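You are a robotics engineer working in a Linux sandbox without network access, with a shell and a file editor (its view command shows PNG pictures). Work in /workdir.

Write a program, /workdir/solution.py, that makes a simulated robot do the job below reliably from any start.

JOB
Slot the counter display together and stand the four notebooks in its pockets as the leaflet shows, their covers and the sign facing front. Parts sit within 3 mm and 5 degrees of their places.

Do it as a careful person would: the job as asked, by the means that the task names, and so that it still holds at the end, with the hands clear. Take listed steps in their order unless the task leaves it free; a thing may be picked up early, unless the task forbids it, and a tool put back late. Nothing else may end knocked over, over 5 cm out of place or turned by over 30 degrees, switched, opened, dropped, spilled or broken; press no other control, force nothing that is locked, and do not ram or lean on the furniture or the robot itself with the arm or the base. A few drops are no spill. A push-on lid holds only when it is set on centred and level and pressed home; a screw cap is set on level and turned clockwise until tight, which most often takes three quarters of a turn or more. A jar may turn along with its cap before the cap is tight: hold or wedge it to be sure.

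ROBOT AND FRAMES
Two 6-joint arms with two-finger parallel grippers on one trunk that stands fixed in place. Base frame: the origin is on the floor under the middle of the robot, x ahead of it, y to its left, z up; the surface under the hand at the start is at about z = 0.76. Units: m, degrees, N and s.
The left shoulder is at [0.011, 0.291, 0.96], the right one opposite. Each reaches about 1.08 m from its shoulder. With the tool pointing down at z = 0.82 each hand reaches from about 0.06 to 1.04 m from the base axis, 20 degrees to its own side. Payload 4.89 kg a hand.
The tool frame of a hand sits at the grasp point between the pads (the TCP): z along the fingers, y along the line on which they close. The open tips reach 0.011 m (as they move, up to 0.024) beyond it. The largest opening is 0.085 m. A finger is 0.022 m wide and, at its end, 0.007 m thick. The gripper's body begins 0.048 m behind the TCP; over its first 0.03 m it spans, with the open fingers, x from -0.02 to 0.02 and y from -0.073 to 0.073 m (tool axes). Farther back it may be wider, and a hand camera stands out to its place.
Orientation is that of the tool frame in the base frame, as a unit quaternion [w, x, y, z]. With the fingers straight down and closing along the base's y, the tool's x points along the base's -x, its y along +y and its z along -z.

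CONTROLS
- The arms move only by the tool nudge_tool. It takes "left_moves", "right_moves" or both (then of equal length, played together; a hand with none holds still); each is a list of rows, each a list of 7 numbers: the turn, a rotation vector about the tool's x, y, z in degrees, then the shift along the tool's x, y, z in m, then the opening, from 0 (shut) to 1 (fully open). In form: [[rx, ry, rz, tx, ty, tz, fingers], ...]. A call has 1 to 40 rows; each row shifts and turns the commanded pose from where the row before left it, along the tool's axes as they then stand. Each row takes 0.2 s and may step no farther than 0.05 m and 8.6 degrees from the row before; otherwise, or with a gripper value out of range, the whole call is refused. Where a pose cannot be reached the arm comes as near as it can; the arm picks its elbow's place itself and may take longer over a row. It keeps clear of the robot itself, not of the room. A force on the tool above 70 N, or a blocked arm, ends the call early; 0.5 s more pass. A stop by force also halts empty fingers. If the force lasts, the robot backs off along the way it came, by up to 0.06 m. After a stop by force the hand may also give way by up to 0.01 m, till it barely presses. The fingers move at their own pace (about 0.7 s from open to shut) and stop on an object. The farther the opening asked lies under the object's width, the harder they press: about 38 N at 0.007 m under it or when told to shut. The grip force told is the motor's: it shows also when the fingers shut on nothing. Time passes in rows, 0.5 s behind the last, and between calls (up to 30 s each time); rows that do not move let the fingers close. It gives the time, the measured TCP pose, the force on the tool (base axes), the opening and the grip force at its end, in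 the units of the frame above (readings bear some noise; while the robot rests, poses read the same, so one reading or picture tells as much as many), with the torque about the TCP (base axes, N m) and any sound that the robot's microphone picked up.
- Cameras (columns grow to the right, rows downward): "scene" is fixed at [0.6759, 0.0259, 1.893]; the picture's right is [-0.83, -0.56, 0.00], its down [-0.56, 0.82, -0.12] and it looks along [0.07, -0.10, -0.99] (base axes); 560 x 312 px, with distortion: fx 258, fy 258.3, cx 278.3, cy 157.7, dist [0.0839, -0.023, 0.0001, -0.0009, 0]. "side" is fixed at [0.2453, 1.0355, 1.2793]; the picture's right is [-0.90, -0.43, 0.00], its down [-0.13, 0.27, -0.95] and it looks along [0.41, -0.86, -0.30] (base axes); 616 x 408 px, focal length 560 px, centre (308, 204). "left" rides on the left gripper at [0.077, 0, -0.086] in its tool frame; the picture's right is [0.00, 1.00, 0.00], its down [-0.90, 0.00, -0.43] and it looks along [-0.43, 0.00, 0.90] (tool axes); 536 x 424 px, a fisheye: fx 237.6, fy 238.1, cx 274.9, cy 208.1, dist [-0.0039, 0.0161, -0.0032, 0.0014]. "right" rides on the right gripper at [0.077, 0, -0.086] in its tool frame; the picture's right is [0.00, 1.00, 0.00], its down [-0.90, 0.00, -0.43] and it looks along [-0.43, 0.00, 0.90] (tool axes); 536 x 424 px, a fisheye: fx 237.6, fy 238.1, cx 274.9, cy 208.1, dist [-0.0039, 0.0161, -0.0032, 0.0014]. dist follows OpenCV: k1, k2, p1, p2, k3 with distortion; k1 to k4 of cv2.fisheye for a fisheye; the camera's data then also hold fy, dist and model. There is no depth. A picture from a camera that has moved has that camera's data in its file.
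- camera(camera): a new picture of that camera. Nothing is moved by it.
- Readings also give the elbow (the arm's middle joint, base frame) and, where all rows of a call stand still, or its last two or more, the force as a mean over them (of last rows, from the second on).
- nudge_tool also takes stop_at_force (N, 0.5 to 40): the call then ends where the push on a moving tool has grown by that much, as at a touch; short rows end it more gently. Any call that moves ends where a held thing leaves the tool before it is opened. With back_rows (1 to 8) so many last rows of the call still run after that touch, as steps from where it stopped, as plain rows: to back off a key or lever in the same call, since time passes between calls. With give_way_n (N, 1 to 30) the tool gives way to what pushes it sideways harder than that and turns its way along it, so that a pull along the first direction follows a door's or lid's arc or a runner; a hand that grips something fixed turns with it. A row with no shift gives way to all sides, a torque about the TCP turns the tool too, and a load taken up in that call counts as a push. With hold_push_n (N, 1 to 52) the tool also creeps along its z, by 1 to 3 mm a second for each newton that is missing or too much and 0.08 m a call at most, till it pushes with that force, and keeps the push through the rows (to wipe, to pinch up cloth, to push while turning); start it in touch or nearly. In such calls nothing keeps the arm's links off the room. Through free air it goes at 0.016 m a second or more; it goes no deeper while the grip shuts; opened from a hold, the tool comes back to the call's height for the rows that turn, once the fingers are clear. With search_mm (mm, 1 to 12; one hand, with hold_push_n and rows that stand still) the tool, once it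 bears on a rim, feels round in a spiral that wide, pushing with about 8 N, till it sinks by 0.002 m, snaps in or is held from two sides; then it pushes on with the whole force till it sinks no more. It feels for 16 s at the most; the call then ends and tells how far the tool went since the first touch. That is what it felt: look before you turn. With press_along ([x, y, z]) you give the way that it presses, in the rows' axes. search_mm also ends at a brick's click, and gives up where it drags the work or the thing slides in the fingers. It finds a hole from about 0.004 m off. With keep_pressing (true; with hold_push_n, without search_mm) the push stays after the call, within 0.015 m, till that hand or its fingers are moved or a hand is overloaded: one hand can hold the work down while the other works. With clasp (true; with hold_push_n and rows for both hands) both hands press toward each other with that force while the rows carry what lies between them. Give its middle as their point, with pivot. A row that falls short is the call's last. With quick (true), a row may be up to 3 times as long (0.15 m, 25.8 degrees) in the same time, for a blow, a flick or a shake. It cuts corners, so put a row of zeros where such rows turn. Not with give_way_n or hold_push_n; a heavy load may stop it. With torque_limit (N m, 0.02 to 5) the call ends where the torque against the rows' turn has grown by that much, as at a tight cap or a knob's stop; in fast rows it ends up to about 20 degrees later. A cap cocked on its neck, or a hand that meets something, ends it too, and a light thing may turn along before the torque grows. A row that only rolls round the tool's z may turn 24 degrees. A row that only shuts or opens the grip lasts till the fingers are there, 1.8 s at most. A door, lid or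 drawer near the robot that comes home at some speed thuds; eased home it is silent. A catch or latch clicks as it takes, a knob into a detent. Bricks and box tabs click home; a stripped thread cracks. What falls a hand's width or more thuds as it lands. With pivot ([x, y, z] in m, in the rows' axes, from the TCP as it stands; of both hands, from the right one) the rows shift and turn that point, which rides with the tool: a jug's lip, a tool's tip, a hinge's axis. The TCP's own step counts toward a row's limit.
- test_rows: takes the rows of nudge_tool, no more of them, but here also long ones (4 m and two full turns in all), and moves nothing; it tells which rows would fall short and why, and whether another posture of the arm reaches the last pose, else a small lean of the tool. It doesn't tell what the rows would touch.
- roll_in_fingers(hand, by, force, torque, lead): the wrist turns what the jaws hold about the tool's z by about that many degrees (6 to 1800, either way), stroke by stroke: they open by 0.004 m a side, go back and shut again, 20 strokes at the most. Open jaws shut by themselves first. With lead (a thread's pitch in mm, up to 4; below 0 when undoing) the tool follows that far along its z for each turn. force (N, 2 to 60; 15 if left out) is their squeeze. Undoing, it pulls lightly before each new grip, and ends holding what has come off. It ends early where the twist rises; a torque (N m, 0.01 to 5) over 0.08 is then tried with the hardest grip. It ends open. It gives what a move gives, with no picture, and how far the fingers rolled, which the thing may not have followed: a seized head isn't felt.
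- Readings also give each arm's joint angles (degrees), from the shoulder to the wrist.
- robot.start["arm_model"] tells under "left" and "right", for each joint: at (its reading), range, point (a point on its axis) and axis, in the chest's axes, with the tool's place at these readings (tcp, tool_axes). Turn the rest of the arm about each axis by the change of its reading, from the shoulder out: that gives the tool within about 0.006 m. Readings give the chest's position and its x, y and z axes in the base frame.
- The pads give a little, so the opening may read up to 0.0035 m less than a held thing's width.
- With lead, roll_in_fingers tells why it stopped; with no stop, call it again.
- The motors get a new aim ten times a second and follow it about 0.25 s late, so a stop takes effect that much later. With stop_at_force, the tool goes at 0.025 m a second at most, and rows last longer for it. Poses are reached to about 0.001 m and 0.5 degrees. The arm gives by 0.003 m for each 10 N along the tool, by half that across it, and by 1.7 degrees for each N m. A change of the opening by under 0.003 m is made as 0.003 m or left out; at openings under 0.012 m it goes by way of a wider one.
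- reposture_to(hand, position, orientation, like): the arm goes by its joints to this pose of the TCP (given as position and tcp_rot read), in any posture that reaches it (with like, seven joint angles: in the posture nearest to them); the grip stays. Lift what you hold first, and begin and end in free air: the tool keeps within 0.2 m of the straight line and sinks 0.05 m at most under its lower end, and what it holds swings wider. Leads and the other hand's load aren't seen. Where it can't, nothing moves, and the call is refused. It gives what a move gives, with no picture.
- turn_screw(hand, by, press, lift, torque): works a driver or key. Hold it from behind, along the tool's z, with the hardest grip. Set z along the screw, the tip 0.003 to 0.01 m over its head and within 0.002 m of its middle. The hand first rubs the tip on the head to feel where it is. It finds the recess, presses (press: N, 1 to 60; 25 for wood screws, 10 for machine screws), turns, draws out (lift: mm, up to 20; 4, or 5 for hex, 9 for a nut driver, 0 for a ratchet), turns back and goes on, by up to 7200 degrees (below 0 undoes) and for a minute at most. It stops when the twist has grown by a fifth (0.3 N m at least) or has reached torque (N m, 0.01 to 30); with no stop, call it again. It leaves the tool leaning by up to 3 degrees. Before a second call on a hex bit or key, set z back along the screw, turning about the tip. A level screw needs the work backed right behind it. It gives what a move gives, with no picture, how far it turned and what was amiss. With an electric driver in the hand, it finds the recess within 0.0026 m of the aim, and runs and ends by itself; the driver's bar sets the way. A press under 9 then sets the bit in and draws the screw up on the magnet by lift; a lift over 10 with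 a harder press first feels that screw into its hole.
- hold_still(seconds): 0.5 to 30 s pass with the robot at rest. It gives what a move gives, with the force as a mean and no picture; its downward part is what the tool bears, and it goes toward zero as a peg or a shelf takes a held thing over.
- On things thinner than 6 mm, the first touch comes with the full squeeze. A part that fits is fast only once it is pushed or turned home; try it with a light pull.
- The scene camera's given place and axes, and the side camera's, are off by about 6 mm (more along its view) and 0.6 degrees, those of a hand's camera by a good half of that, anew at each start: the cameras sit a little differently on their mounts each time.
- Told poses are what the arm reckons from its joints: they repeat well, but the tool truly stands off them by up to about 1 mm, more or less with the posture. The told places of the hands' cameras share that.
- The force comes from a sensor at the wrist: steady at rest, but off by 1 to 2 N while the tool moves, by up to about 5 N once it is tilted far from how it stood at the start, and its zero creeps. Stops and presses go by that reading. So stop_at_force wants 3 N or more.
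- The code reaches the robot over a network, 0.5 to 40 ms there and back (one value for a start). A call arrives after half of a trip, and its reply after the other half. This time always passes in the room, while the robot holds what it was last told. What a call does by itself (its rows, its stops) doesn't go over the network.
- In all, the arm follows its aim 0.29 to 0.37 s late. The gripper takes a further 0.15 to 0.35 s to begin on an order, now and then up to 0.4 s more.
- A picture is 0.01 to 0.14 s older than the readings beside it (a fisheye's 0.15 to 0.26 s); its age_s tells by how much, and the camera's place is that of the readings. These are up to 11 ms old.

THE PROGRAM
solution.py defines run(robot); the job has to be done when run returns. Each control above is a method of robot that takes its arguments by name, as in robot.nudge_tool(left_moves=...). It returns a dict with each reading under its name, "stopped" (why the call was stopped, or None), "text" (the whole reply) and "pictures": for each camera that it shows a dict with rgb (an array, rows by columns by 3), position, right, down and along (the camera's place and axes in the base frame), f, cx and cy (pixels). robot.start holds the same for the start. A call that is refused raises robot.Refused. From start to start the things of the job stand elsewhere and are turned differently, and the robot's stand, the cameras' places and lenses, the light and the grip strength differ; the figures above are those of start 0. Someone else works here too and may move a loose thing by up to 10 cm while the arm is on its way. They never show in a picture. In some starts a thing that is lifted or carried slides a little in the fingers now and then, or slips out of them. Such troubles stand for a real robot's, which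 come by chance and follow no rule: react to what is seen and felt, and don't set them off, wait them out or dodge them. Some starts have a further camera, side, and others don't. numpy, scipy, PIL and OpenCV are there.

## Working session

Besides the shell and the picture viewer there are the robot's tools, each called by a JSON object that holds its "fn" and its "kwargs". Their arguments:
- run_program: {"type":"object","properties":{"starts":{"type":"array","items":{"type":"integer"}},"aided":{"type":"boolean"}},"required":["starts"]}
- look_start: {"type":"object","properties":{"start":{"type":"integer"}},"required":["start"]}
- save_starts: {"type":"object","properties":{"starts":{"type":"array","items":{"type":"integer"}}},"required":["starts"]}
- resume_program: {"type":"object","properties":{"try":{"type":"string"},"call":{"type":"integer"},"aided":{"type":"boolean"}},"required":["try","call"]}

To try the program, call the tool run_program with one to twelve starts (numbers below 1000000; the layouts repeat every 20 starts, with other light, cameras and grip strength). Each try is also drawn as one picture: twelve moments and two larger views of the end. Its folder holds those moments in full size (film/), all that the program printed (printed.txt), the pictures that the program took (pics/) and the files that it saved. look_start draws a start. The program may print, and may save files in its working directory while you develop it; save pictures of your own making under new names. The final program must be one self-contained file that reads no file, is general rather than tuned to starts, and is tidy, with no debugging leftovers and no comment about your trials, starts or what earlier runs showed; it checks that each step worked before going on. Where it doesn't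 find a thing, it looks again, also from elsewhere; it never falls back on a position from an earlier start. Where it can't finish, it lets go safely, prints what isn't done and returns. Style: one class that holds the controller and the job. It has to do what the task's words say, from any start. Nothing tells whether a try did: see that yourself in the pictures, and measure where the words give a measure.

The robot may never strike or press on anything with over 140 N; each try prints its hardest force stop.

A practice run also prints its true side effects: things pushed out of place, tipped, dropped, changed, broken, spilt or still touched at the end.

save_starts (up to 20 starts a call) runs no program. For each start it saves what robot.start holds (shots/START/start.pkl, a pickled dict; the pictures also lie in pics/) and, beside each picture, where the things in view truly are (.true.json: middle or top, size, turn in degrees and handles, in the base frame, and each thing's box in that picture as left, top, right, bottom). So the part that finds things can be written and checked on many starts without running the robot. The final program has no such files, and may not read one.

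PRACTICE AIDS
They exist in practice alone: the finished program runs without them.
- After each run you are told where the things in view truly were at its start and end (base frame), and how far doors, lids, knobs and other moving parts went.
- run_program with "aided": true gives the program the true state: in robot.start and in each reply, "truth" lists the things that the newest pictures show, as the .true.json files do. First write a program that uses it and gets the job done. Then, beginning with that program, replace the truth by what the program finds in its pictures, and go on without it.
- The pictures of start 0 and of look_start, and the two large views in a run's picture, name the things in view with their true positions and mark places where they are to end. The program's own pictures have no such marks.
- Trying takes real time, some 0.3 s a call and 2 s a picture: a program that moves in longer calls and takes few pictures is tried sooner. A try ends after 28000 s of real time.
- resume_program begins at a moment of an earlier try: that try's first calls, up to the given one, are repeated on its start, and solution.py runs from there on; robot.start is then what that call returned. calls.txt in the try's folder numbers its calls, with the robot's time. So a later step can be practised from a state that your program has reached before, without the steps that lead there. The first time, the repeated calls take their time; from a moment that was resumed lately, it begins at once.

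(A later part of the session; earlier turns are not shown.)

{"fn": "run_program", "kwargs": {"starts": [211,212,213,214,215,216,217,218]}}

```text
start 211: the program ran to its end; ended at 1251 s after 463 calls; force stops 0; side effects: none; picture: runs/090_start211/film.png
truly, at the start (base frame, m): plywood cheek middle [0.806, -0.231, 0.816], turned -111.0 degrees; plywood cheek middle [0.791, -0.269, 0.816], turned -111.0 degrees; plywood cheek middle [0.777, -0.306, 0.816], turned -111.0 degrees; low cross panel middle [0.55, 0.244, 0.795], turned -64.0 degrees; medium cross panel middle [0.595, 0.266, 0.808], turned -64.0 degrees; tall cross panel middle [0.64, 0.288, 0.82], turned -64.0 degrees; display sign middle [0.682, 0.309, 0.881], turned -64.0 degrees; green display notebook middle [0.745, -0.448, 0.841], turned -84.0 degrees; purple display notebook middle [0.794, -0.443, 0.841], turned -84.0 degrees; red display notebook middle [0.844, -0.437, 0.841], turned -84.0 degrees; orange display notebook middle [0.894, -0.432, 0.841], turned -84.0 degrees; panel holder middle [0.618, 0.277, 0.775], turned -64.0 degrees; cheek holder middle [0.791, -0.269, 0.773], turned -111.0 degrees; notebook holder middle [0.819, -0.44, 0.781], turned -84.0 degrees; display base middle [0.75, -0.03, 0.785], turned -90.0 degrees
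truly, at the end (base frame, m): plywood cheek middle [0.75, 0.073, 0.812], turned -90.0 degrees; plywood cheek middle [0.75, -0.03, 0.812], turned -90.0 degrees; plywood cheek middle [0.75, -0.133, 0.812], turned -90.0 degrees; low cross panel middle [0.718, -0.03, 0.808], turned -90.0 degrees; medium cross panel middle [0.734, -0.03, 0.82], turned -90.0 degrees; tall cross panel middle [0.75, -0.03, 0.834], turned -90.0 degrees; display sign middle [0.78, -0.03, 0.893], turned -90.0 degrees; green display notebook middle [0.726, -0.081, 0.853], turned -90.0 degrees; purple display notebook middle [0.741, -0.08, 0.883], turned -90.0 degrees; red display notebook middle [0.726, 0.021, 0.853], turned -90.0 degrees; orange display notebook middle [0.742, 0.021, 0.883], turned -90.0 degrees; panel holder middle [0.618, 0.277, 0.775], turned -64.0 degrees
The display is complete.

start 212: the program ran to its end; ended at 1259 s after 455 calls; force stops 0; side effects: none; picture: runs/090_start212/film.png
truly, at the start (base frame, m): plywood cheek middle [0.757, -0.106, 0.816], turned -96.0 degrees; plywood cheek middle [0.753, -0.146, 0.816], turned -96.0 degrees; plywood cheek middle [0.749, -0.186, 0.816], turned -96.0 degrees; low cross panel middle [0.567, 0.355, 0.795], turned -96.0 degrees; medium cross panel middle [0.616, 0.35, 0.808], turned -96.0 degrees; tall cross panel middle [0.666, 0.344, 0.82], turned -96.0 degrees; display sign middle [0.713, 0.339, 0.881], turned -96.0 degrees; green display notebook middle [0.579, -0.304, 0.841], turned -85.0 degrees; purple display notebook middle [0.629, -0.3, 0.841], turned -85.0 degrees; red display notebook middle [0.679, -0.295, 0.841], turned -85.0 degrees; orange display notebook middle [0.729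, -0.291, 0.841], turned -85.0 degrees; notebook holder middle [0.654, -0.297, 0.781], turned -85.0 degrees; cheek holder middle [0.753, -0.146, 0.773], turned -96.0 degrees; panel holder middle [0.641, 0.347, 0.775], turned -96.0 degrees
truly, at the end (base frame, m): plywood cheek middle [0.75, 0.17, 0.812], turned -89.0 degrees; plywood cheek middle [0.751, 0.067, 0.812], turned -90.0 degrees; plywood cheek middle [0.751, -0.036, 0.812], turned -90.0 degrees; low cross panel middle [0.719, 0.067, 0.808], turned -90.0 degrees; medium cross panel middle [0.735, 0.067, 0.82], turned -89.0 degrees; tall cross panel middle [0.751, 0.067, 0.833], turned -90.0 degrees; display sign middle [0.78, 0.067, 0.893], turned -90.0 degrees; green display notebook middle [0.727, 0.016, 0.853], turned -90.0 degrees; purple display notebook middle [0.742, 0.016, 0.883], turned -90.0 degrees; red display notebook middle [0.726, 0.119, 0.853], turned -90.0 degrees; orange display notebook middle [0.743, 0.119, 0.883], turned -90.0 degrees; panel holder middle [0.641, 0.347, 0.775], turned -96.0 degrees; notebook holder middle [0.654, -0.297, 0.781], turned -85.0 degrees
The display is complete.

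start 213: the program ran to its end; ended at 1247 s after 456 calls; force stops 0; side effects: none; picture: runs/090_start213/film.png
truly, at the start (base frame, m): plywood cheek middle [0.579, -0.044, 0.816], turned -85.0 degrees; plywood cheek middle [0.583, -0.084, 0.816], turned -85.0 degrees; plywood cheek middle [0.586, -0.124, 0.816], turned -85.0 degrees; low cross panel middle [0.55, 0.422, 0.795], turned -68.0 degrees; medium cross panel middle [0.596, 0.441, 0.808], turned -68.0 degrees; tall cross panel middle [0.642, 0.46, 0.82], turned -68.0 degrees; display sign middle [0.686, 0.477, 0.881], turned -68.0 degrees; green display notebook middle [0.638, -0.274, 0.841], turned -97.0 degrees; purple display notebook middle [0.688, -0.28, 0.841], turned -97.0 degrees; red display notebook middle [0.737, -0.287, 0.841], turned -97.0 degrees; orange display notebook middle [0.787, -0.293, 0.841], turned -97.0 degrees; cheek holder middle [0.583, -0.084, 0.773], turned -85.0 degrees; notebook holder middle [0.712, -0.284, 0.781], turned -97.0 degrees; panel holder middle [0.619, 0.45, 0.775], turned -68.0 degrees; display base middle [0.7, 0.12, 0.785], turned -90.0 degrees
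truly, at the end (base frame, m): plywood cheek middle [0.7, 0.222, 0.812], turned -90.0 degrees; plywood cheek middle [0.7, 0.12, 0.812], turned -90.0 degrees; plywood cheek middle [0.7, 0.017, 0.812], turned -90.0 degrees; low cross panel middle [0.668, 0.12, 0.808], turned -90.0 degrees; medium cross panel middle [0.684, 0.12, 0.82], turned -90.0 degrees; tall cross panel middle [0.7, 0.12, 0.833], turned -90.0 degrees; display sign middle [0.73, 0.12, 0.893], turned -90.0 degrees; green display notebook middle [0.674, 0.068, 0.853], turned -90.0 degrees; purple display notebook middle [0.691, 0.068, 0.883], turned -90.0 degrees; red display notebook middle [0.676, 0.172, 0.853], turned -90.0 degrees; orange display notebook middle [0.69, 0.171, 0.883], turned -90.0 degrees; panel holder middle [0.619, 0.45, 0.775], turned -68.0 degrees; notebook holder middle [0.711, -0.283, 0.781], turned -97.0 degrees
The display is complete.

start 214: the program ran to its end; ended at 1368 s after 479 calls; force stops 0; side effects: none; picture: runs/090_start214/film.png
truly, at the start (base frame, m): plywood cheek middle [0.669, -0.15, 0.816], turned -87.0 degrees; plywood cheek middle [0.671, -0.19, 0.816], turned -87.0 degrees; plywood cheek middle [0.673, -0.23, 0.816], turned -87.0 degrees; low cross panel middle [0.696, 0.349, 0.795], turned -123.0 degrees; medium cross panel middle [0.738, 0.322, 0.808], turned -123.0 degrees; tall cross panel middle [0.78, 0.295, 0.82], turned -123.0 degrees; display sign middle [0.82, 0.269, 0.881], turned -123.0 degrees; green display notebook middle [0.585, -0.343, 0.841], turned -112.0 degrees; purple display notebook middle [0.631, -0.362, 0.841], turned -112.0 degrees; red display notebook middle [0.678, -0.38, 0.841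], turned -112.0 degrees; orange display notebook middle [0.724, -0.399, 0.841], turned -112.0 degrees; panel holder middle [0.759, 0.308, 0.775], turned -123.0 degrees; notebook holder middle [0.655, -0.371, 0.781], turned -112.0 degrees; display base middle [0.75, 0.02, 0.785], turned -90.0 degrees; cheek holder middle [0.671, -0.19, 0.773], turned -87.0 degrees
truly, at the end (base frame, m): plywood cheek middle [0.75, 0.122, 0.812], turned -90.0 degrees; plywood cheek middle [0.75, 0.019, 0.812], turned -90.0 degrees; plywood cheek middle [0.751, -0.084, 0.812], turned -90.0 degrees; low cross panel middle [0.718, 0.019, 0.808], turned -90.0 degrees; medium cross panel middle [0.735, 0.019, 0.82], turned -90.0 degrees; tall cross panel middle [0.751, 0.019, 0.833], turned -90.0 degrees; display sign middle [0.781, 0.019, 0.893], turned -90.0 degrees; green display notebook middle [0.726, -0.032, 0.853], turned -90.0 degrees; purple display notebook middle [0.742, -0.031, 0.883], turned -90.0 degrees; red display notebook middle [0.725, 0.071, 0.853], turned -90.0 degrees; orange display notebook middle [0.743, 0.071, 0.883], turned -90.0 degrees; notebook holder middle [0.654, -0.371, 0.781], turned -112.0 degrees; cheek holder middle [0.671, -0.189, 0.773], turned -88.0 degrees
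the red notebook left the fingers; trying again
The display is complete.

start 215: the program ran to its end; ended at 1309 s after 476 calls; force stops 0; side effects: none; picture: runs/090_start215/film.png
truly, at the start (base frame, m): plywood cheek middle [0.692, -0.181, 0.816], turned -84.0 degrees; plywood cheek middle [0.696, -0.221, 0.816], turned -84.0 degrees; plywood cheek middle [0.701, -0.261, 0.816], turned -84.0 degrees; low cross panel middle [0.628, 0.328, 0.795], turned -106.0 degrees; medium cross panel middle [0.676, 0.314, 0.808], turned -106.0 degrees; tall cross panel middle [0.725, 0.3, 0.82], turned -106.0 degrees; display sign middle [0.77, 0.288, 0.881], turned -106.0 degrees; green display notebook middle [0.587, -0.394, 0.841], turned -84.0 degrees; purple display notebook middle [0.637, -0.389, 0.841], turned -84.0 degrees; red display notebook middle [0.687, -0.384, 0.841], turned -84.0 degrees; orange display notebook middle [0.737, -0.379, 0.841], turned -84.0 degrees; panel holder middle [0.701, 0.307, 0.775], turned -106.0 degrees; notebook holder middle [0.662, -0.386, 0.781], turned -84.0 degrees; display base middle [0.75, 0.02, 0.785], turned -90.0 degrees; cheek holder middle [0.696, -0.221, 0.773], turned -84.0 degrees
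truly, at the end (base frame, m): plywood cheek middle [0.75, 0.123, 0.812], turned -90.0 degrees; plywood cheek middle [0.75, 0.021, 0.812], turned -90.0 degrees; plywood cheek middle [0.75, -0.082, 0.812], turned -90.0 degrees; low cross panel middle [0.718, 0.021, 0.808], turned -90.0 degrees; medium cross panel middle [0.734, 0.021, 0.82], turned -90.0 degrees; tall cross panel middle [0.75, 0.021, 0.833], turned -90.0 degrees; display sign middle [0.78, 0.021, 0.893], turned -90.0 degrees; green display notebook middle [0.725, -0.03, 0.853], turned -90.0 degrees; purple display notebook middle [0.741, -0.03, 0.883], turned -90.0 degrees; red display notebook middle [0.726, 0.072, 0.853], turned -90.0 degrees; orange display notebook middle [0.742, 0.073, 0.883], turned -90.0 degrees; notebook holder middle [0.662, -0.386, 0.781], turned -84.0 degrees; panel holder middle [0.7, 0.307, 0.775], turned -106.0 degrees; cheek holder middle [0.696, -0.221, 0.773], turned -84.0 degrees
The display is complete.

start 216: the program ran to its end; ended at 730 s after 234 calls; force stops 0; side effects: none; picture: runs/090_start216/film.png
truly, at the start (base frame, m): plywood cheek middle [0.871, -0.111, 0.816], turned -67.0 degrees; plywood cheek middle [0.887, -0.148, 0.816], turned -67.0 degrees; plywood cheek middle [0.903, -0.185, 0.816], turned -67.0 degrees; low cross panel middle [0.75, 0.339, 0.795], turned -81.0 degrees; medium cross panel middle [0.8, 0.347, 0.808], turned -81.0 degrees; tall cross panel middle [0.849, 0.355, 0.82], turned -81.0 degrees; display sign middle [0.895, 0.363, 0.881], turned -81.0 degrees; green display notebook middle [0.781, -0.327, 0.841], turned -83.0 degrees; purple display notebook middle [0.831, -0.321, 0.841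], turned -83.0 degrees; red display notebook middle [0.88, -0.315, 0.841], turned -83.0 degrees; orange display notebook middle [0.93, -0.309, 0.841], turned -83.0 degrees; panel holder middle [0.824, 0.351, 0.775], turned -81.0 degrees; display base middle [0.85, 0.07, 0.785], turned -90.0 degrees
truly, at the end (base frame, m): plywood cheek middle [0.871, -0.111, 0.816], turned -67.0 degrees; plywood cheek middle [0.887, -0.148, 0.816], turned -67.0 degrees; plywood cheek middle [0.903, -0.185, 0.816], turned -67.0 degrees; low cross panel middle [0.75, 0.339, 0.795], turned -81.0 degrees; medium cross panel middle [0.8, 0.347, 0.808], turned -81.0 degrees; tall cross panel middle [0.849, 0.355, 0.82], turned -81.0 degrees; display sign middle [0.895, 0.363, 0.881], turned -81.0 degrees; green display notebook middle [0.781, -0.327, 0.841], turned -83.0 degrees; purple display notebook middle [0.831, -0.321, 0.841], turned -83.0 degrees; red display notebook middle [0.88, -0.315, 0.841], turned -83.0 degrees; orange display notebook middle [0.93, -0.309, 0.841], turned -83.0 degrees
the left cheek is not where the hand can take it; trying again
the left cheek is not where the hand can take it; trying again
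the cheek rack is not to be found; trying again
the left cheek is not where the hand can take it; trying again
the left cheek is not where the hand can take it; trying again
Giving up: the cheek rack is not to be found.
Not in place: left cheek, middle cheek, right cheek, low panel, medium panel, tall panel, green notebook, red notebook, purple notebook, orange notebook, sign

start 217: the program ran to its end; ended at 1357 s after 491 calls; force stops 0; side effects: none; picture: runs/090_start217/film.png
truly, at the start (base frame, m): plywood cheek middle [0.662, -0.049, 0.816], turned -96.0 degrees; plywood cheek middle [0.658, -0.089, 0.816], turned -96.0 degrees; plywood cheek middle [0.654, -0.129, 0.816], turned -96.0 degrees; low cross panel middle [0.544, 0.441, 0.795], turned -114.0 degrees; medium cross panel middle [0.59, 0.421, 0.808], turned -114.0 degrees; tall cross panel middle [0.636, 0.401, 0.82], turned -114.0 degrees; display sign middle [0.679, 0.382, 0.881], turned -114.0 degrees; green display notebook middle [0.625, -0.229, 0.841], turned -102.0 degrees; purple display notebook middle [0.674, -0.24, 0.841], turned -102.0 degrees; red display notebook middle [0.723, -0.251, 0.841], turned -102.0 degrees; orange display notebook middle [0.772, -0.262, 0.841], turned -102.0 degrees; panel holder middle [0.613, 0.411, 0.775], turned -114.0 degrees; display base middle [0.7, 0.12, 0.785], turned -90.0 degrees; notebook holder middle [0.699, -0.245, 0.781], turned -102.0 degrees; cheek holder middle [0.658, -0.089, 0.773], turned -96.0 degrees
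truly, at the end (base frame, m): plywood cheek middle [0.7, 0.222, 0.812], turned -90.0 degrees; plywood cheek middle [0.701, 0.119, 0.812], turned -90.0 degrees; plywood cheek middle [0.701, 0.016, 0.812], turned -90.0 degrees; low cross panel middle [0.668, 0.12, 0.808], turned -90.0 degrees; medium cross panel middle [0.685, 0.12, 0.82], turned -90.0 degrees; tall cross panel middle [0.701, 0.12, 0.833], turned -90.0 degrees; display sign middle [0.731, 0.119, 0.893], turned -90.0 degrees; green display notebook middle [0.676, 0.068, 0.853], turned -90.0 degrees; purple display notebook middle [0.692, 0.069, 0.883], turned -90.0 degrees; red display notebook middle [0.676, 0.171, 0.853], turned -90.0 degrees; orange display notebook middle [0.692, 0.171, 0.883], turned -90.0 degrees; panel holder middle [0.613, 0.411, 0.775], turned -114.0 degrees; notebook holder middle [0.699, -0.245, 0.781], turned -102.0 degrees
the red notebook left the fingers; trying again
The display is complete.

start 218: the program ran to its end; ended at 1240 s after 453 calls; force stops 0; side effects: none; picture: runs/090_start218/film.png
truly, at the start (base frame, m): plywood cheek middle [0.753, -0.178, 0.816], turned -82.0 degrees; plywood cheek middle [0.759, -0.217, 0.816], turned -82.0 degrees; plywood cheek middle [0.764, -0.257, 0.816], turned -82.0 degrees; low cross panel middle [0.617, 0.321, 0.795], turned -78.0 degrees; medium cross panel middle [0.666, 0.331, 0.808], turned -78.0 degrees; tall cross panel middle [0.715, 0.341, 0.82], turned -78.0 degrees; display sign middle [0.761, 0.35, 0.881], turned -78.0 degrees; green display notebook middle [0.634, -0.364, 0.841], turned -105.0 degrees; purple display notebook middle [0.682, -0.376, 0.841], turned -105.0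 degrees; red display notebook middle [0.731, -0.389, 0.841], turned -105.0 degrees; orange display notebook middle [0.779, -0.401, 0.841], turned -105.0 degrees; panel holder middle [0.69, 0.336, 0.775], turned -78.0 degrees; display base middle [0.8, 0.02, 0.785], turned -90.0 degrees; notebook holder middle [0.707, -0.383, 0.781], turned -105.0 degrees; cheek holder middle [0.759, -0.217, 0.773], turned -82.0 degrees
truly, at the end (base frame, m): plywood cheek middle [0.801, 0.122, 0.812], turned -90.0 degrees; plywood cheek middle [0.801, 0.019, 0.812], turned -90.0 degrees; plywood cheek middle [0.801, -0.084, 0.812], turned -90.0 degrees; low cross panel middle [0.769, 0.019, 0.808], turned -90.0 degrees; medium cross panel middle [0.785, 0.019, 0.82], turned -90.0 degrees; tall cross panel middle [0.801, 0.019, 0.833], turned -90.0 degrees; display sign middle [0.831, 0.019, 0.893], turned -90.0 degrees; green display notebook middle [0.777, -0.031, 0.853], turned -90.0 degrees; purple display notebook middle [0.792, -0.033, 0.883], turned -90.0 degrees; red display notebook middle [0.776, 0.071, 0.853], turned -90.0 degrees; orange display notebook middle [0.792, 0.07, 0.883], turned -90.0 degrees; panel holder middle [0.69, 0.336, 0.775], turned -78.0 degrees; notebook holder middle [0.707, -0.383, 0.781], turned -104.0 degrees
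The display is complete.
```

View /workdir/runs/090_start216/film.png

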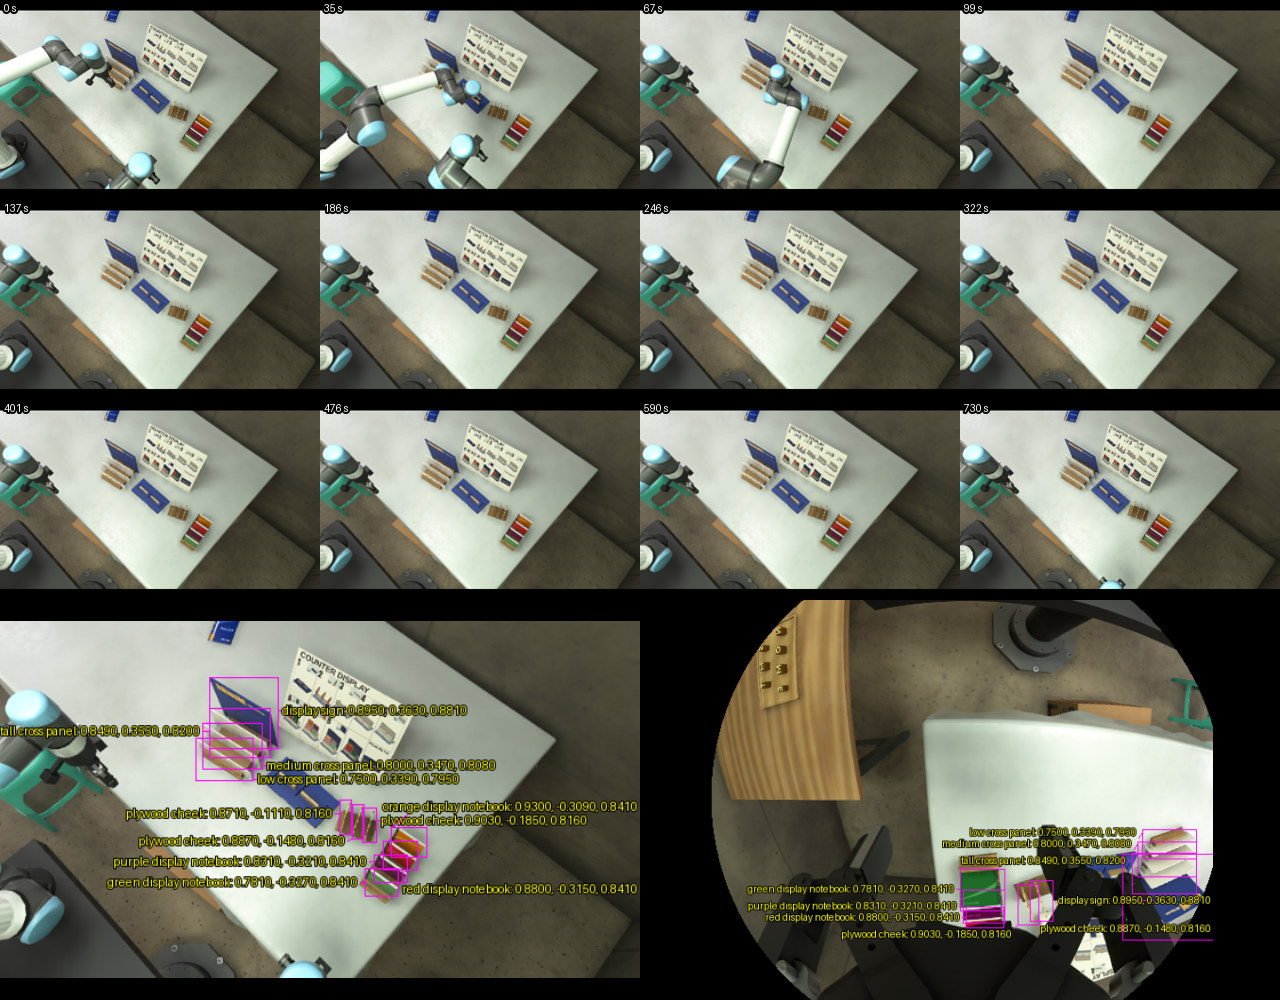

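```bash
cd /workdir && ls runs/090_start216 runs/090_start216/pics | head -60; head -40 runs/090_start216/calls.txt | cut -c1-200; wc -l src/*.py
```

```text
runs/090_start216:
calls.txt
film
film.png
pics
printed.txt
solution.py

runs/090_start216/pics:
000_left.json
000_left.png
000_right.json
000_right.png
000_scene.json
000_scene.png
000_side.json
000_side.png
006_left.json
006_left.png
007_right.json
007_right.png
010_left.json
010_left.png
012_left.json
012_left.png
015_left.json
015_left.png
017_left.json
017_left.png
020_left.json
020_left.png
022_left.json
022_left.png
028_right.json
028_right.png
030_right.json
030_right.png
033_right.json
033_right.png
035_right.json
035_right.png
038_right.json
038_right.png
040_right.json
040_right.png
045_right.json
045_right.png
047_right.json
047_right.png
050_right.json
050_right.png
052_right.json
052_right.png
055_right.json
055_right.png
057_right.json
057_right.png
060_right.json
060_right.png
062_right.json
1 3.8 s nudge_tool
2 4.7 s nudge_tool
3 7.0 s nudge_tool
4 9.3 s nudge_tool
5 9.3 s camera
6 9.4 s camera
7 18.7 s nudge_tool
8 18.7 s camera
9 22.1 s nudge_tool
10 22.1 s camera
11 27.2 s nudge_tool
12 27.2 s camera
13 31.4 s nudge_tool
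14 31.4 s camera
15 34.9 s nudge_tool
16 34.9 s camera
17 39.1 s nudge_tool
18 39.1 s camera
19 45.3 s nudge_tool
20 47.4 s nudge_tool
21 52.3 s nudge_tool
22 52.3 s camera
23 55.1 s nudge_tool
24 55.1 s camera
25 60.0 s nudge_tool
26 60.0 s camera
27 64.0 s nudge_tool
28 64.0 s camera
29 67.4 s nudge_tool
30 67.4 s camera
31 71.6 s nudge_tool
32 71.6 s camera
33 78.2 s nudge_tool
34 90.8 s nudge_tool
35 90.8 s camera
36 95.2 s nudge_tool
37 95.2 s camera
38 99.2 s nudge_tool
39 99.2 s camera
40 103.0 s nudge_tool
   294 src/a_geo.py
   269 src/b_robot.py
   428 src/c_vis.py
   621 src/d_ctl.py
   879 src/e_job.py
   346 src/z_dbg.py
  2837 total
```

```bash
cd /workdir && cat src/c_vis.py
```

```text
# ---------------------------------------------------------------- pictures

def project(lens, points):
    """Pixels of points given in the axes of a fisheye camera."""
    radius = np.hypot(points[..., 0], points[..., 1]) + 1e-12
    angle = np.arctan2(radius, points[..., 2])
    square, k = angle * angle, lens["dist"]
    scale = angle * (1 + square * (k[0] + square * (k[1] + square * (k[2] + square * k[3])))) / radius
    return np.stack([lens["f"] * points[..., 0] * scale + lens["cx"],
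                     lens["fy"] * points[..., 1] * scale + lens["cy"]], -1)


def in_picture(lens, pixels):
    rows, columns = lens["rgb"].shape[:2]
    x, y = pixels[..., 0], pixels[..., 1]
    return ((x > 4) & (x < columns - 5) & (y > 4) & (y < rows - 5)
            & (np.hypot(x - lens["cx"], y - lens["cy"]) < 1.07 * lens["f"]))


def hidden(eye, points, bodies, balls):
    """Which points the bodies or the balls hide from the eye."""
    covered = np.zeros(len(points), bool)
    for body in bodies:
        local = inverse(body.pose)
        start = carry(local, eye)
        rays = carry(local, points) - start
        rays[np.abs(rays) < 1e-9] = 1e-9
        for block in body.shape.solids:
            near, far = (block.low + CELL - start) / rays, (block.high - CELL - start) / rays
            enter = np.maximum(np.minimum(near, far).max(1), 0)
            leave = np.minimum(np.maximum(near, far).min(1), 1)
            hit = np.nonzero(enter < leave)[0]
            if block.field is not None and len(hit):
                along = enter[hit, None] + (leave - enter)[hit, None] * np.linspace(0, 1, 24)
                depth = outline_distance(block, start[0] + along * rays[hit, :1],
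                                         start[2] + along * rays[hit, 2:])
                hit = hit[(depth < -1.5 * CELL).any(1)]
            covered[hit] = True
    centres, radii = balls[:, :3] - eye, balls[:, 3]
    square = np.sum(centres ** 2, 1) - radii ** 2
    centres, square = centres[square > 0], square[square > 0]
    free = np.nonzero(~covered)[0]
    lengths = np.linalg.norm(points[free] - eye, axis=1)
    along = unit(points[free] - eye) @ centres.T
    covered[free] = ((along > np.sqrt(square)) & (along < lengths[:, None])).any(1)
    return covered


# Hue (degrees) and saturation ranges after white balance.
TINTS = {"wood": (33, 15, 0.26, 0.68), "orange": (30, 14, 0.68, 1.1), "blue": (229, 20, 0.24, 1.1),
         "green": (126, 30, 0.24, 1.1), "purple": (317, 18, 0.32, 1.1), "red": (355, 14, 0.45, 1.1),
         "white": (0, 200, -0.1, 0.23)}
BINS = 8
GAMMA = 1.3


def warmth(balanced, pale):
    """How clearly each pixel is warmer than the pale pixels far around it, from 0 to 1."""
    red, green, blue = cv2.split(cv2.GaussianBlur(balanced, (0, 0), 1.3))
    level = np.clip(128 + 1000 * (red - blue) / (green + 0.01), 0, 255)
    neutral = 255 * (np.indices(pale[::8, ::8].shape).sum(0) % 2)
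    usual = cv2.medianBlur(np.where(pale[::8, ::8], level[::8, ::8], neutral).astype(np.uint8), 27)
    return np.clip((level - cv2.resize(np.clip(usual, 90, 145), level.shape[::-1]) - 13) / 20, 0, 1)


def tint_maps(rgb):
    """How well each pixel matches each of the kit's colours."""
    smooth = cv2.GaussianBlur(rgb.astype(np.float32), (0, 0), 0.6)
    _, saturation, value = cv2.split(cv2.cvtColor(smooth, cv2.COLOR_RGB2HSV))
    pale = (saturation < 0.25) & (value < 248)
    pale &= value >= 0.7 * np.percentile(value[pale], 95)
    white = np.median(smooth[pale], 0)
    hue, saturation, value = cv2.split(cv2.cvtColor(smooth / white, cv2.COLOR_RGB2HSV))
    maps = {}
    for name, (centre, width, least, most) in TINTS.items():
        off = np.abs((hue - centre + 180) % 360 - 180)
        floor = 0.35 if least < 0 else 0.12
        terms = ((width - off) / 6, (saturation - least) / 0.08, (most - saturation) / 0.08,
                 (value - floor) / 0.1)
        maps[name] = np.prod([np.clip(0.5 + term, 0, 1) for term in terms], 0)
    maps["cream"] = maps["white"] * warmth(smooth / white, maps["white"] > 0.8)
    maps["any"] = np.full_like(value, 0.5)
    return maps


def ridge_maps(rgb):
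    """Edge strength from 0 to 1 for each direction: sharp, and widened for coarse searches."""
    smooth = cv2.GaussianBlur(rgb.astype(np.float32), (0, 0), 0.7)
    gx, gy = (cv2.Sobel(smooth, cv2.CV_32F, *order) / 8 for order in ((1, 0), (0, 1)))
    total = np.sqrt(np.sum(gx * gx + gy * gy, 2)) + 1e-6
    sharp = []
    for angle in np.arange(BINS) * np.pi / BINS:
        across = np.linalg.norm(gx * np.float32(np.cos(angle)) + gy * np.float32(np.sin(angle)), axis=2)
        sharp.append(total ** 2 / (total ** 2 + 60) * (across / total) ** 6)
    wide = [cv2.GaussianBlur(cv2.dilate(layer, np.ones((3, 3))), (0, 0), 1.5) for layer in sharp]
    return np.stack(sharp), np.stack(wide)


def camera_pose(picture):
    u, _, v = np.linalg.svd(np.array([picture[key] for key in ("right", "down", "along")]).T)
    return frame(picture["position"], u @ v)


def make_view(picture, mount, balls):
    tints = tint_maps(picture["rgb"])
    stacks = [np.stack(list(tints.values())), *ridge_maps(picture["rgb"])]
    colours, *ridges = ((255 * stack + 0.5).astype(np.uint8) for stack in stacks)
    return Record(lens=picture, told=camera_pose(picture), mount=mount, slack=np.eye(4), balls=balls,
                  image=picture["rgb"].astype(np.float32), names=list(tints), tints=colours, ridges=ridges)


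def eye_of(view):
    return view.told @ view.mount.pose @ view.slack


def family(body, bodies):
    return [body] + [other for other in bodies if other.on is body]


def relocate(body, pose, bodies):
    """Put a body, with all that stands on it, at a pose."""
    change = pose @ inverse(body.pose)
    for member in family(body, bodies):
        member.pose = change @ member.pose


def seen_edges(view, body, bodies, limit=None):
    """Visible edge samples of a body: points, pixels, normals in the picture, and weights."""
    edges = body.shape.edges
    edges = edges[::1 + len(edges) // limit] if limit else edges
    eye = eye_of(view)
    points = carry(body.pose, edges[:, 0])
    way, first, second = (edges[:, i] @ body.pose[:3, :3].T for i in (1, 2, 3))
    toward = unit(eye[:3, 3] - points)
    facing = np.stack([np.sum(first * toward, 1), np.sum(second * toward, 1)])
    outline = facing.min(0) < 0
    pixels = project(view.lens, carry(inverse(eye), points))
    along = project(view.lens, carry(inverse(eye), points + MM * way)) - pixels
    length = np.linalg.norm(along, axis=1)
    distinct = facing[1] > -0.3 if body.shape.two_tone else outline | (facing.min(0) > 0.35)
    keep = (facing.max(0) > 0) & distinct & (length > 0.2) & in_picture(view.lens, pixels)
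    keep[keep] = ~hidden(eye[:3, 3], points[keep], bodies, view.balls)
    normals = unit(along)[:, ::-1] * (1, -1)
    weights = np.where(outline | body.shape.two_tone, 1.0, 0.5) * np.minimum(length, 1.5)
    return points[keep], pixels[keep], normals[keep], weights[keep]


def vagueness(view, body, bodies):
    """How uncertain a view would leave the place of a plate's foot within its plane (mm a pixel)."""
    points, pixels, normals, weights = seen_edges(view, body, bodies)
    steps = np.diag(spread(1, 1))[[0, 2, 4]]
    changes = inverse(eye_of(view)) @ body.pose @ to_pose(steps) @ inverse(body.pose)
    slopes = np.sum((project(view.lens, carry(changes, points)) - pixels) * normals, 2)
    return np.sqrt(np.trace(inverse((slopes * weights) @ slopes.T + 0.1 * np.eye(3))))


def seen_skin(view, body, bodies, limit):
    """Visible samples of a body's faces, with their colours and how squarely they show."""
    eye = eye_of(view)
    points = carry(body.pose, body.shape.skin[:, 0])
    normals = body.shape.skin[:, 1] @ body.pose[:3, :3].T
    facing = np.sum(normals * unit(eye[:3, 3] - points), 1)
    keep = np.nonzero((facing > 0.05) & ((points[:, 2] > TABLE + 3 * MM) | (normals[:, 2] > 0.7)))[0]
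    stride = max(1.0, len(keep) / limit)
    keep = np.random.default_rng(0).permutation(keep)[:limit]
    keep = keep[~hidden(eye[:3, 3], points[keep], bodies, view.balls)]
    keep = keep[in_picture(view.lens, project(view.lens, carry(inverse(eye), points[keep])))]
    return points[keep], body.shape.colours[keep], facing[keep] * stride


def look_up(view, maps, layers, points, changes):
    """Values of the maps, from 0 to 1, at points, for each change of their pose."""
    pixels = project(view.lens, carry(inverse(eye_of(view)) @ changes, points))
    column = np.clip(pixels[..., 0] + 0.5, 0, maps.shape[2] - 1).astype(int)
    row = np.clip(pixels[..., 1] + 0.5, 0, maps.shape[1] - 1).astype(int)
    return maps[layers, row, column] / 255


def agreement(views, members, bodies, changes, coarse=False):
    """How well colours and edges match, from 0 to 1, if the members are moved by each change."""
    sums = np.zeros((2, len(changes)))
    totals = np.full((2, 1), 1e-6)
    limit = (500 if coarse else 1600) // len(members)
    for view in views:
        for body in members:
            points, colours, weights = seen_skin(view, body, bodies, limit // 2)
            layers = np.array([view.names.index(colour) for colour in colours], int)
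            sums[0] += look_up(view, view.tints, layers, points, changes) @ weights
            totals[0] += weights.sum()
            points, _, normals, weights = seen_edges(view, body, bodies, limit)
            weights = weights * (1 + len(body.shape.edges) // limit)
            layers = np.round(np.arctan2(normals[:, 1], normals[:, 0]) / np.pi * BINS).astype(int)
            sums[1] += look_up(view, view.ridges[coarse], layers % BINS, points, changes) @ weights
            totals[1] += weights.sum()
    return sums / (totals + 10)


def search(views, body, bodies, steps, pivot=np.eye(4), coarse=False):
    """Move a body by the best of the steps (about a pivot in its frame); give the score."""
    centre = body.pose @ pivot
    changes = centre @ to_pose(steps) @ inverse(centre)
    scores = np.concatenate([agreement(views, family(body, bodies), bodies, some, coarse).mean(0)
                             for some in np.array_split(changes, 1 + len(changes) // 4000)])
    relocate(body, changes[scores.argmax()] @ body.pose, bodies)
    return scores.max()


def match_edges(view, body, bodies, reach):
    """Edge samples of a body with the places where the picture shows them."""
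    points, pixels, normals, weights = seen_edges(view, body, bodies)
    if not len(points):
        return points, pixels, normals, weights, 0.0
    offsets = around(reach + 1, 0.25)
    lines = pixels[:, None] + offsets[:, None] * normals[:, None]
    profile = 0
    for aside in (-1, 0, 1):
        where = (lines + aside * normals[:, None, ::-1] * (1, -1)).astype(np.float32)
        profile = profile + cv2.remap(view.image, where[..., 0], where[..., 1], cv2.INTER_CUBIC) / 3
    profile = 255 * (np.maximum(profile, 0) / 255) ** GAMMA
    slope = np.linalg.norm(profile[:, 4:] - profile[:, :-4], axis=2)
    offsets = offsets[2:-2]
    peaks = (slope[:, 1:-1] >= slope[:, :-2]) & (slope[:, 1:-1] > slope[:, 2:])
    merit = peaks * np.sqrt(slope[:, 1:-1]) * np.exp(-(offsets[1:-1] / reach) ** 2)
    best, rows = merit.argmax(1) + 1, np.arange(len(points))
    before, peak, after = (slope[rows, best + k] for k in (-1, 0, 1))
    found = offsets[best] + 0.125 * (before - after) / np.minimum(before - 2 * peak + after, -1e-6)
    strength = (merit.max(1) > 0) * peak ** 2 / (peak ** 2 + 100)
    return points, pixels + found[:, None] * normals, normals, weights * strength, weights.sum()


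def refine(views, measured, bodies, free, reaches=(3, 2, 1.5, 1.5)):
    """Fit poses to the edges of the measured bodies.

    free lists (thing, spread, expected pose): a thing is a body (its pose is relative to what
    it stands on), a view (its camera's slack) or a camera mount. Each measured body is given
    its support, the share of its visible edges that the pictures bear out."""
    column = {id(thing): 6 * i for i, (thing, _, _) in enumerate(free)}
    size = 6 * len(free)

    def rigid(gradient, points, pose):
        local, gradient = carry(inverse(pose), points), gradient @ pose[:3, :3]
        return np.hstack([gradient, np.cross(local, gradient)])

    def present(thing):
        if hasattr(thing, "slack"):
            return thing.slack
        return thing.pose if thing.on is None else inverse(thing.on.pose) @ thing.pose

    for reach in reaches:
        matches = []
        for view in views:
            for body in measured:
                points, *rest = match_edges(view, body, bodies, reach)
                matches.append((view, body, carry(inverse(body.pose), points), *rest))
        for _ in range(3):
            normal, pull = np.zeros((size, size)), np.zeros(size)
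            tally = {id(body): np.zeros(2) for body in measured}
            for view, body, local, found, normals, weights, total in matches:
                eye, points = eye_of(view), carry(body.pose, local)
                probes = carry(inverse(eye), points + 1e-5 * np.eye(4, 3, -1)[:, None])
                misses = np.sum((project(view.lens, probes) - found) * normals, 2)
                miss, gradient = misses[0], (misses[1:] - misses[0]).T / 1e-5
                jacobian = np.zeros((len(points), size))
                for thing, sign in ((body, 1), (body.on, 1), (view, -1), (view.mount, -1)):
                    if id(thing) in column:
                        at = column[id(thing)]
                        jacobian[:, at:at + 6] = sign * rigid(gradient, points,
                                                              thing.pose if sign > 0 else eye)
                trust = weights / (1 + (miss / (0.3 * reach)) ** 2)
                normal += jacobian.T @ (jacobian * trust[:, None])
                pull -= jacobian.T @ (miss * trust)
                tally[id(body)] += weights @ (np.abs(miss) < 0.8), total
            for thing, sigma, expected in free:
                at = slice(column[id(thing)], column[id(thing)] + 6)
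                normal[at, at] += np.diag(1 / sigma ** 2)
                pull[at] -= to_step(inverse(expected) @ present(thing)) / sigma ** 2
            for (thing, _, _), step in zip(free, np.linalg.solve(normal, pull).reshape(-1, 6)):
                if hasattr(thing, "slack"):
                    thing.slack = thing.slack @ to_pose(step)
                else:
                    relocate(thing, thing.pose @ to_pose(step), bodies)
    for body in measured:
        body.support = tally[id(body)][0] / (tally[id(body)][1] + 10)


FLAT_PLAY = spread((5, 1e-3, 5), (1e-3, 5, 1e-3))
FREE_PLAY = spread((5, 3, 5), (3, 5, 3))


def slides(aside, down, step, angle, angle_step, up=0):
    """Steps (mm, degrees) by which a held plate may have slid and turned in its plane."""
    return lattice(around(aside, step) * MM, [0], np.arange(-down, max(aside, up) + 1, step) * MM,
                   [0], around(angle, angle_step) * DEG, [0])


def leans(angle):
    """Steps by which a standing plate may lean out of its plane."""
    return lattice([0], [0], [0], around(angle, 0.3) * DEG, [0], [0])


SLIDES = ([], [slides(8, 40, 2, 6, 2), slides(3, 3, 1, 2, 0.5)],
          [slides(16, 40, 4, 28, 2), slides(4, 4, 1, 2, 0.5)],
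          [slides(12, 36, 6, 120, 3), slides(6, 6, 1.5, 3, 0.5)],
          [slides(72, 72, 6, 120, 4), slides(6, 6, 1.5, 4, 0.5)])
PUSHED_BACK = ([], [slides(4, 2, 2, 12, 1.5, up=30), slides(2, 2, 1, 1.5, 0.5)])
RAISED = np.r_[STILL, to_pose(slides(2, 0, 2, 12, 1.5, up=12))]


def jitter(chance, play, count):
    """Random steps, each along some of the six freedoms."""
    return chance.normal(0, play, (count, 6)) * (chance.random((count, 6)) < 0.6)


def table_room(base, points):
    """How far a set of points, or each of a stack, is inside the working space round the base."""
    x, y, _ = np.moveaxis(carry(inverse(base.pose), points), -1, 0)
    return np.minimum(np.minimum(x + 0.42, 0.3 - x), 0.5 - np.abs(y)).min(-1)


def evidence(views, part, bodies, points):
    """How the views speak for (up to 1) or against a stray part at each point.

    Its colour tells little where a known body that has it as well lies behind the point,
    or the room beyond the working space."""
    alike = [Record(pose=body.pose, shape=Record(solids=[block])) for body in bodies
             for block in body.shape.solids if block.colour in (part.colour, "cream")]
    total, count = np.zeros(len(points)), np.zeros(len(points))
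    for view in views:
        eye = eye_of(view)
        layer = view.names.index("cream" if part.colour == "white" else part.colour)
        tint = look_up(view, view.tints, layer, points, STILL)[0]
        seen = in_picture(view.lens, project(view.lens, carry(inverse(eye), points)))
        seen[seen] = ~hidden(eye[:3, 3], points[seen], bodies, view.balls)
        tinted = seen & (tint > 0.2)
        rays = points - eye[:3, 3]
        ends = eye[:3, 3] + rays * (TABLE - eye[2, 3]) / np.minimum(rays[:, 2:], -MM)
        backed = table_room(part.home.on, ends[:, None]) < 0
        for aside in np.r_[np.eye(2), -np.eye(2)] @ eye[:3, :2].T * 3 * MM:
            backed[tinted] |= hidden(eye[:3, 3], 4 * (points[tinted] + aside) - 3 * eye[:3, 3], alike, NOWHERE)
        total += seen * (np.where(backed, 0.15, 1) * tint - (1 - tint))
        count += seen
    inside = np.min([body_clearance(np.insert(points, 3, 0, 1)[:, None], body) for body in bodies], 0) < -MM
    return np.where(inside, -1, total / np.maximum(count, 2.5))


def likely_poses(views, part, bodies, spot):
    """Distinct poses near a spot on the table in which a part fills what shows in its colour.

    Gives the pose and its play: for poses flat on the table, free ones, and those in the part's last plane."""
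    step, size = 7 * MM, np.array([87, 87, 42])
    corner = spot + (-0.3, -0.3, part.thickness / 2 - step)
    cells = lattice(*map(np.arange, size))
    inner = np.all((cells > 0) & (cells < size - 1), 1)
    points = corner + step * cells
    volume = np.full(len(cells), -1.0)
    for some in np.array_split(np.nonzero(inner)[0], 40):
        volume[some] = evidence(views, part, bodies, points[some])
    chance = np.random.default_rng(0)
    middle = part.middle[:3, 3]
    plate = chance.permutation(part.shape.skin[part.shape.skin[:, 1, 1] > 0.5, 0])[:120] * (1, 0, 1) - middle

    def rate(poses):
        index = np.clip(np.rint((carry(poses, plate) - corner) / step), 0, size - 1).astype(int)
        return volume.reshape(size)[tuple(np.moveaxis(index, -1, 0))].mean(1)

    def scattered(number, flat):
        odds = (np.maximum(volume, 0) ** 2 + 1e-12) * ((cells[:, 2] == 1) | (not flat))
        yaws, spins, slopes, faces = chance.uniform(-1, 1, (4, number))
        slopes = np.where(faces > 0, 1, -1) * (np.pi / 2 if flat else np.arcsin(np.abs(slopes) ** 0.5))
        turns = Rotation.from_euler("ZXY", np.c_[np.pi * yaws, slopes, np.pi * spins]).as_rotvec()
        return to_pose(np.c_[points[chance.choice(len(points), number, p=odds / odds.sum())], turns])

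    def improved(poses, play, count):
        scores = rate(poses)
        for scale in np.geomspace(6, 0.5, 80):
            trials = poses @ to_pose(jitter(chance, scale * play, len(poses)))
            ratings = rate(trials)
            poses = np.where((ratings > scores)[:, None, None], trials, poses)
            best = np.argsort(-np.maximum(ratings, scores))[:int(0.97 * len(poses))]
            poses, scores = poses[best], np.maximum(ratings, scores)[best]
        while len(poses) and count:
            yield poses[0] @ frame(-middle)
            distinct = np.linalg.norm(carry(poses, plate) - carry(poses[0], plate), axis=2).max(1) > 0.025
            poses, count = poses[distinct], count - 1

    yield from ((pose, FLAT_PLAY) for pose in improved(scattered(2000, True), FLAT_PLAY, 4))
    yield from ((pose, FREE_PLAY) for pose in improved(scattered(6000, False), FREE_PLAY, 8))
    rolled = part.pose @ part.middle @ to_pose(chance.uniform(-1, 1, (3000, 6)) * (0.3, 0, 0.3, 0, np.pi, 0))
    yield from ((pose, FREE_PLAY) for pose in improved(rolled, FLAT_PLAY, 3))


def outlined_poses(views, part, spot):
    """Distinct poses, flat on the table near a spot, in which the views show a part's outline."""
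    step, size, border = 2 * MM, 300, 85
    line = step * (np.arange(size + 2 * border) - size / 2 - border)
    plane = spot + lattice(line, line, [part.thickness]).reshape(len(line), len(line), 3)
    pixels = [project(view.lens, carry(inverse(eye_of(view)), plane)).astype(np.float32) for view in views]
    ridges = np.median([ridge_maps(cv2.remap(view.image, where, None, cv2.INTER_LINEAR))[1]
                        for view, where in zip(views, pixels)], 0)
    ridges -= [cv2.blur(layer, (21, 21)) for layer in ridges]
    outline, scores = part.shape.edges[part.shape.edges[:, 3, 1] > 0.5][::2], []
    poses = [turn("z", yaw) @ turn("x", 90) @ inverse(part.middle) for yaw in range(0, 360, 3)]
    for pose in poses:
        cells = np.rint(carry(pose, outline[:, 0]) / step).astype(int) + border
        ways = outline[:, 1] @ pose[:3, :3].T
        layers = np.round(np.arctan2(-ways[:, 1], ways[:, 0]) / np.pi * BINS).astype(int) % BINS
        scores.append(sum(ridges[layer, x:x + size, y:y + size] for layer, (x, y, _) in zip(layers, cells)))
    scores = np.array(scores)
    for _ in range(3):
        index, x, y = np.unravel_index(scores.argmax(), scores.shape)
        yield frame(plane[x + border, y + border] - part.thickness / 2 * UP) @ poses[index], FLAT_PLAY
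        scores[:, max(0, x - 12):x + 12, max(0, y - 12):y + 12] = 0


def print_match(views, part, bodies):
    """How the views speak for or against the pale marks that are printed on a part's faces."""
    total = 0.0
    for view, strips in product(views, part.shape.prints):
        eye, points = eye_of(view), carry(part.pose, strips.reshape(-1, 3))
        facing = np.sign(strips[0, 0, 1]) * unit(eye[:3, 3] - points.mean(0)) @ part.pose[:3, 1]
        seen = in_picture(view.lens, project(view.lens, carry(inverse(eye), points)))
        seen &= ~hidden(eye[:3, 3], points, bodies, view.balls)
        middle, *sides = np.log(0.03 + look_up(view, view.image.mean(2)[None], 0, points, STILL)).reshape(3, -1)
        paler = np.clip((middle - np.max(sides, 0)) / 0.2, 0, 1)
        total += max(0.0, facing) * np.mean(seen.reshape(3, -1).all(0) * (paler - 0.15))
    return total / len(views)
```

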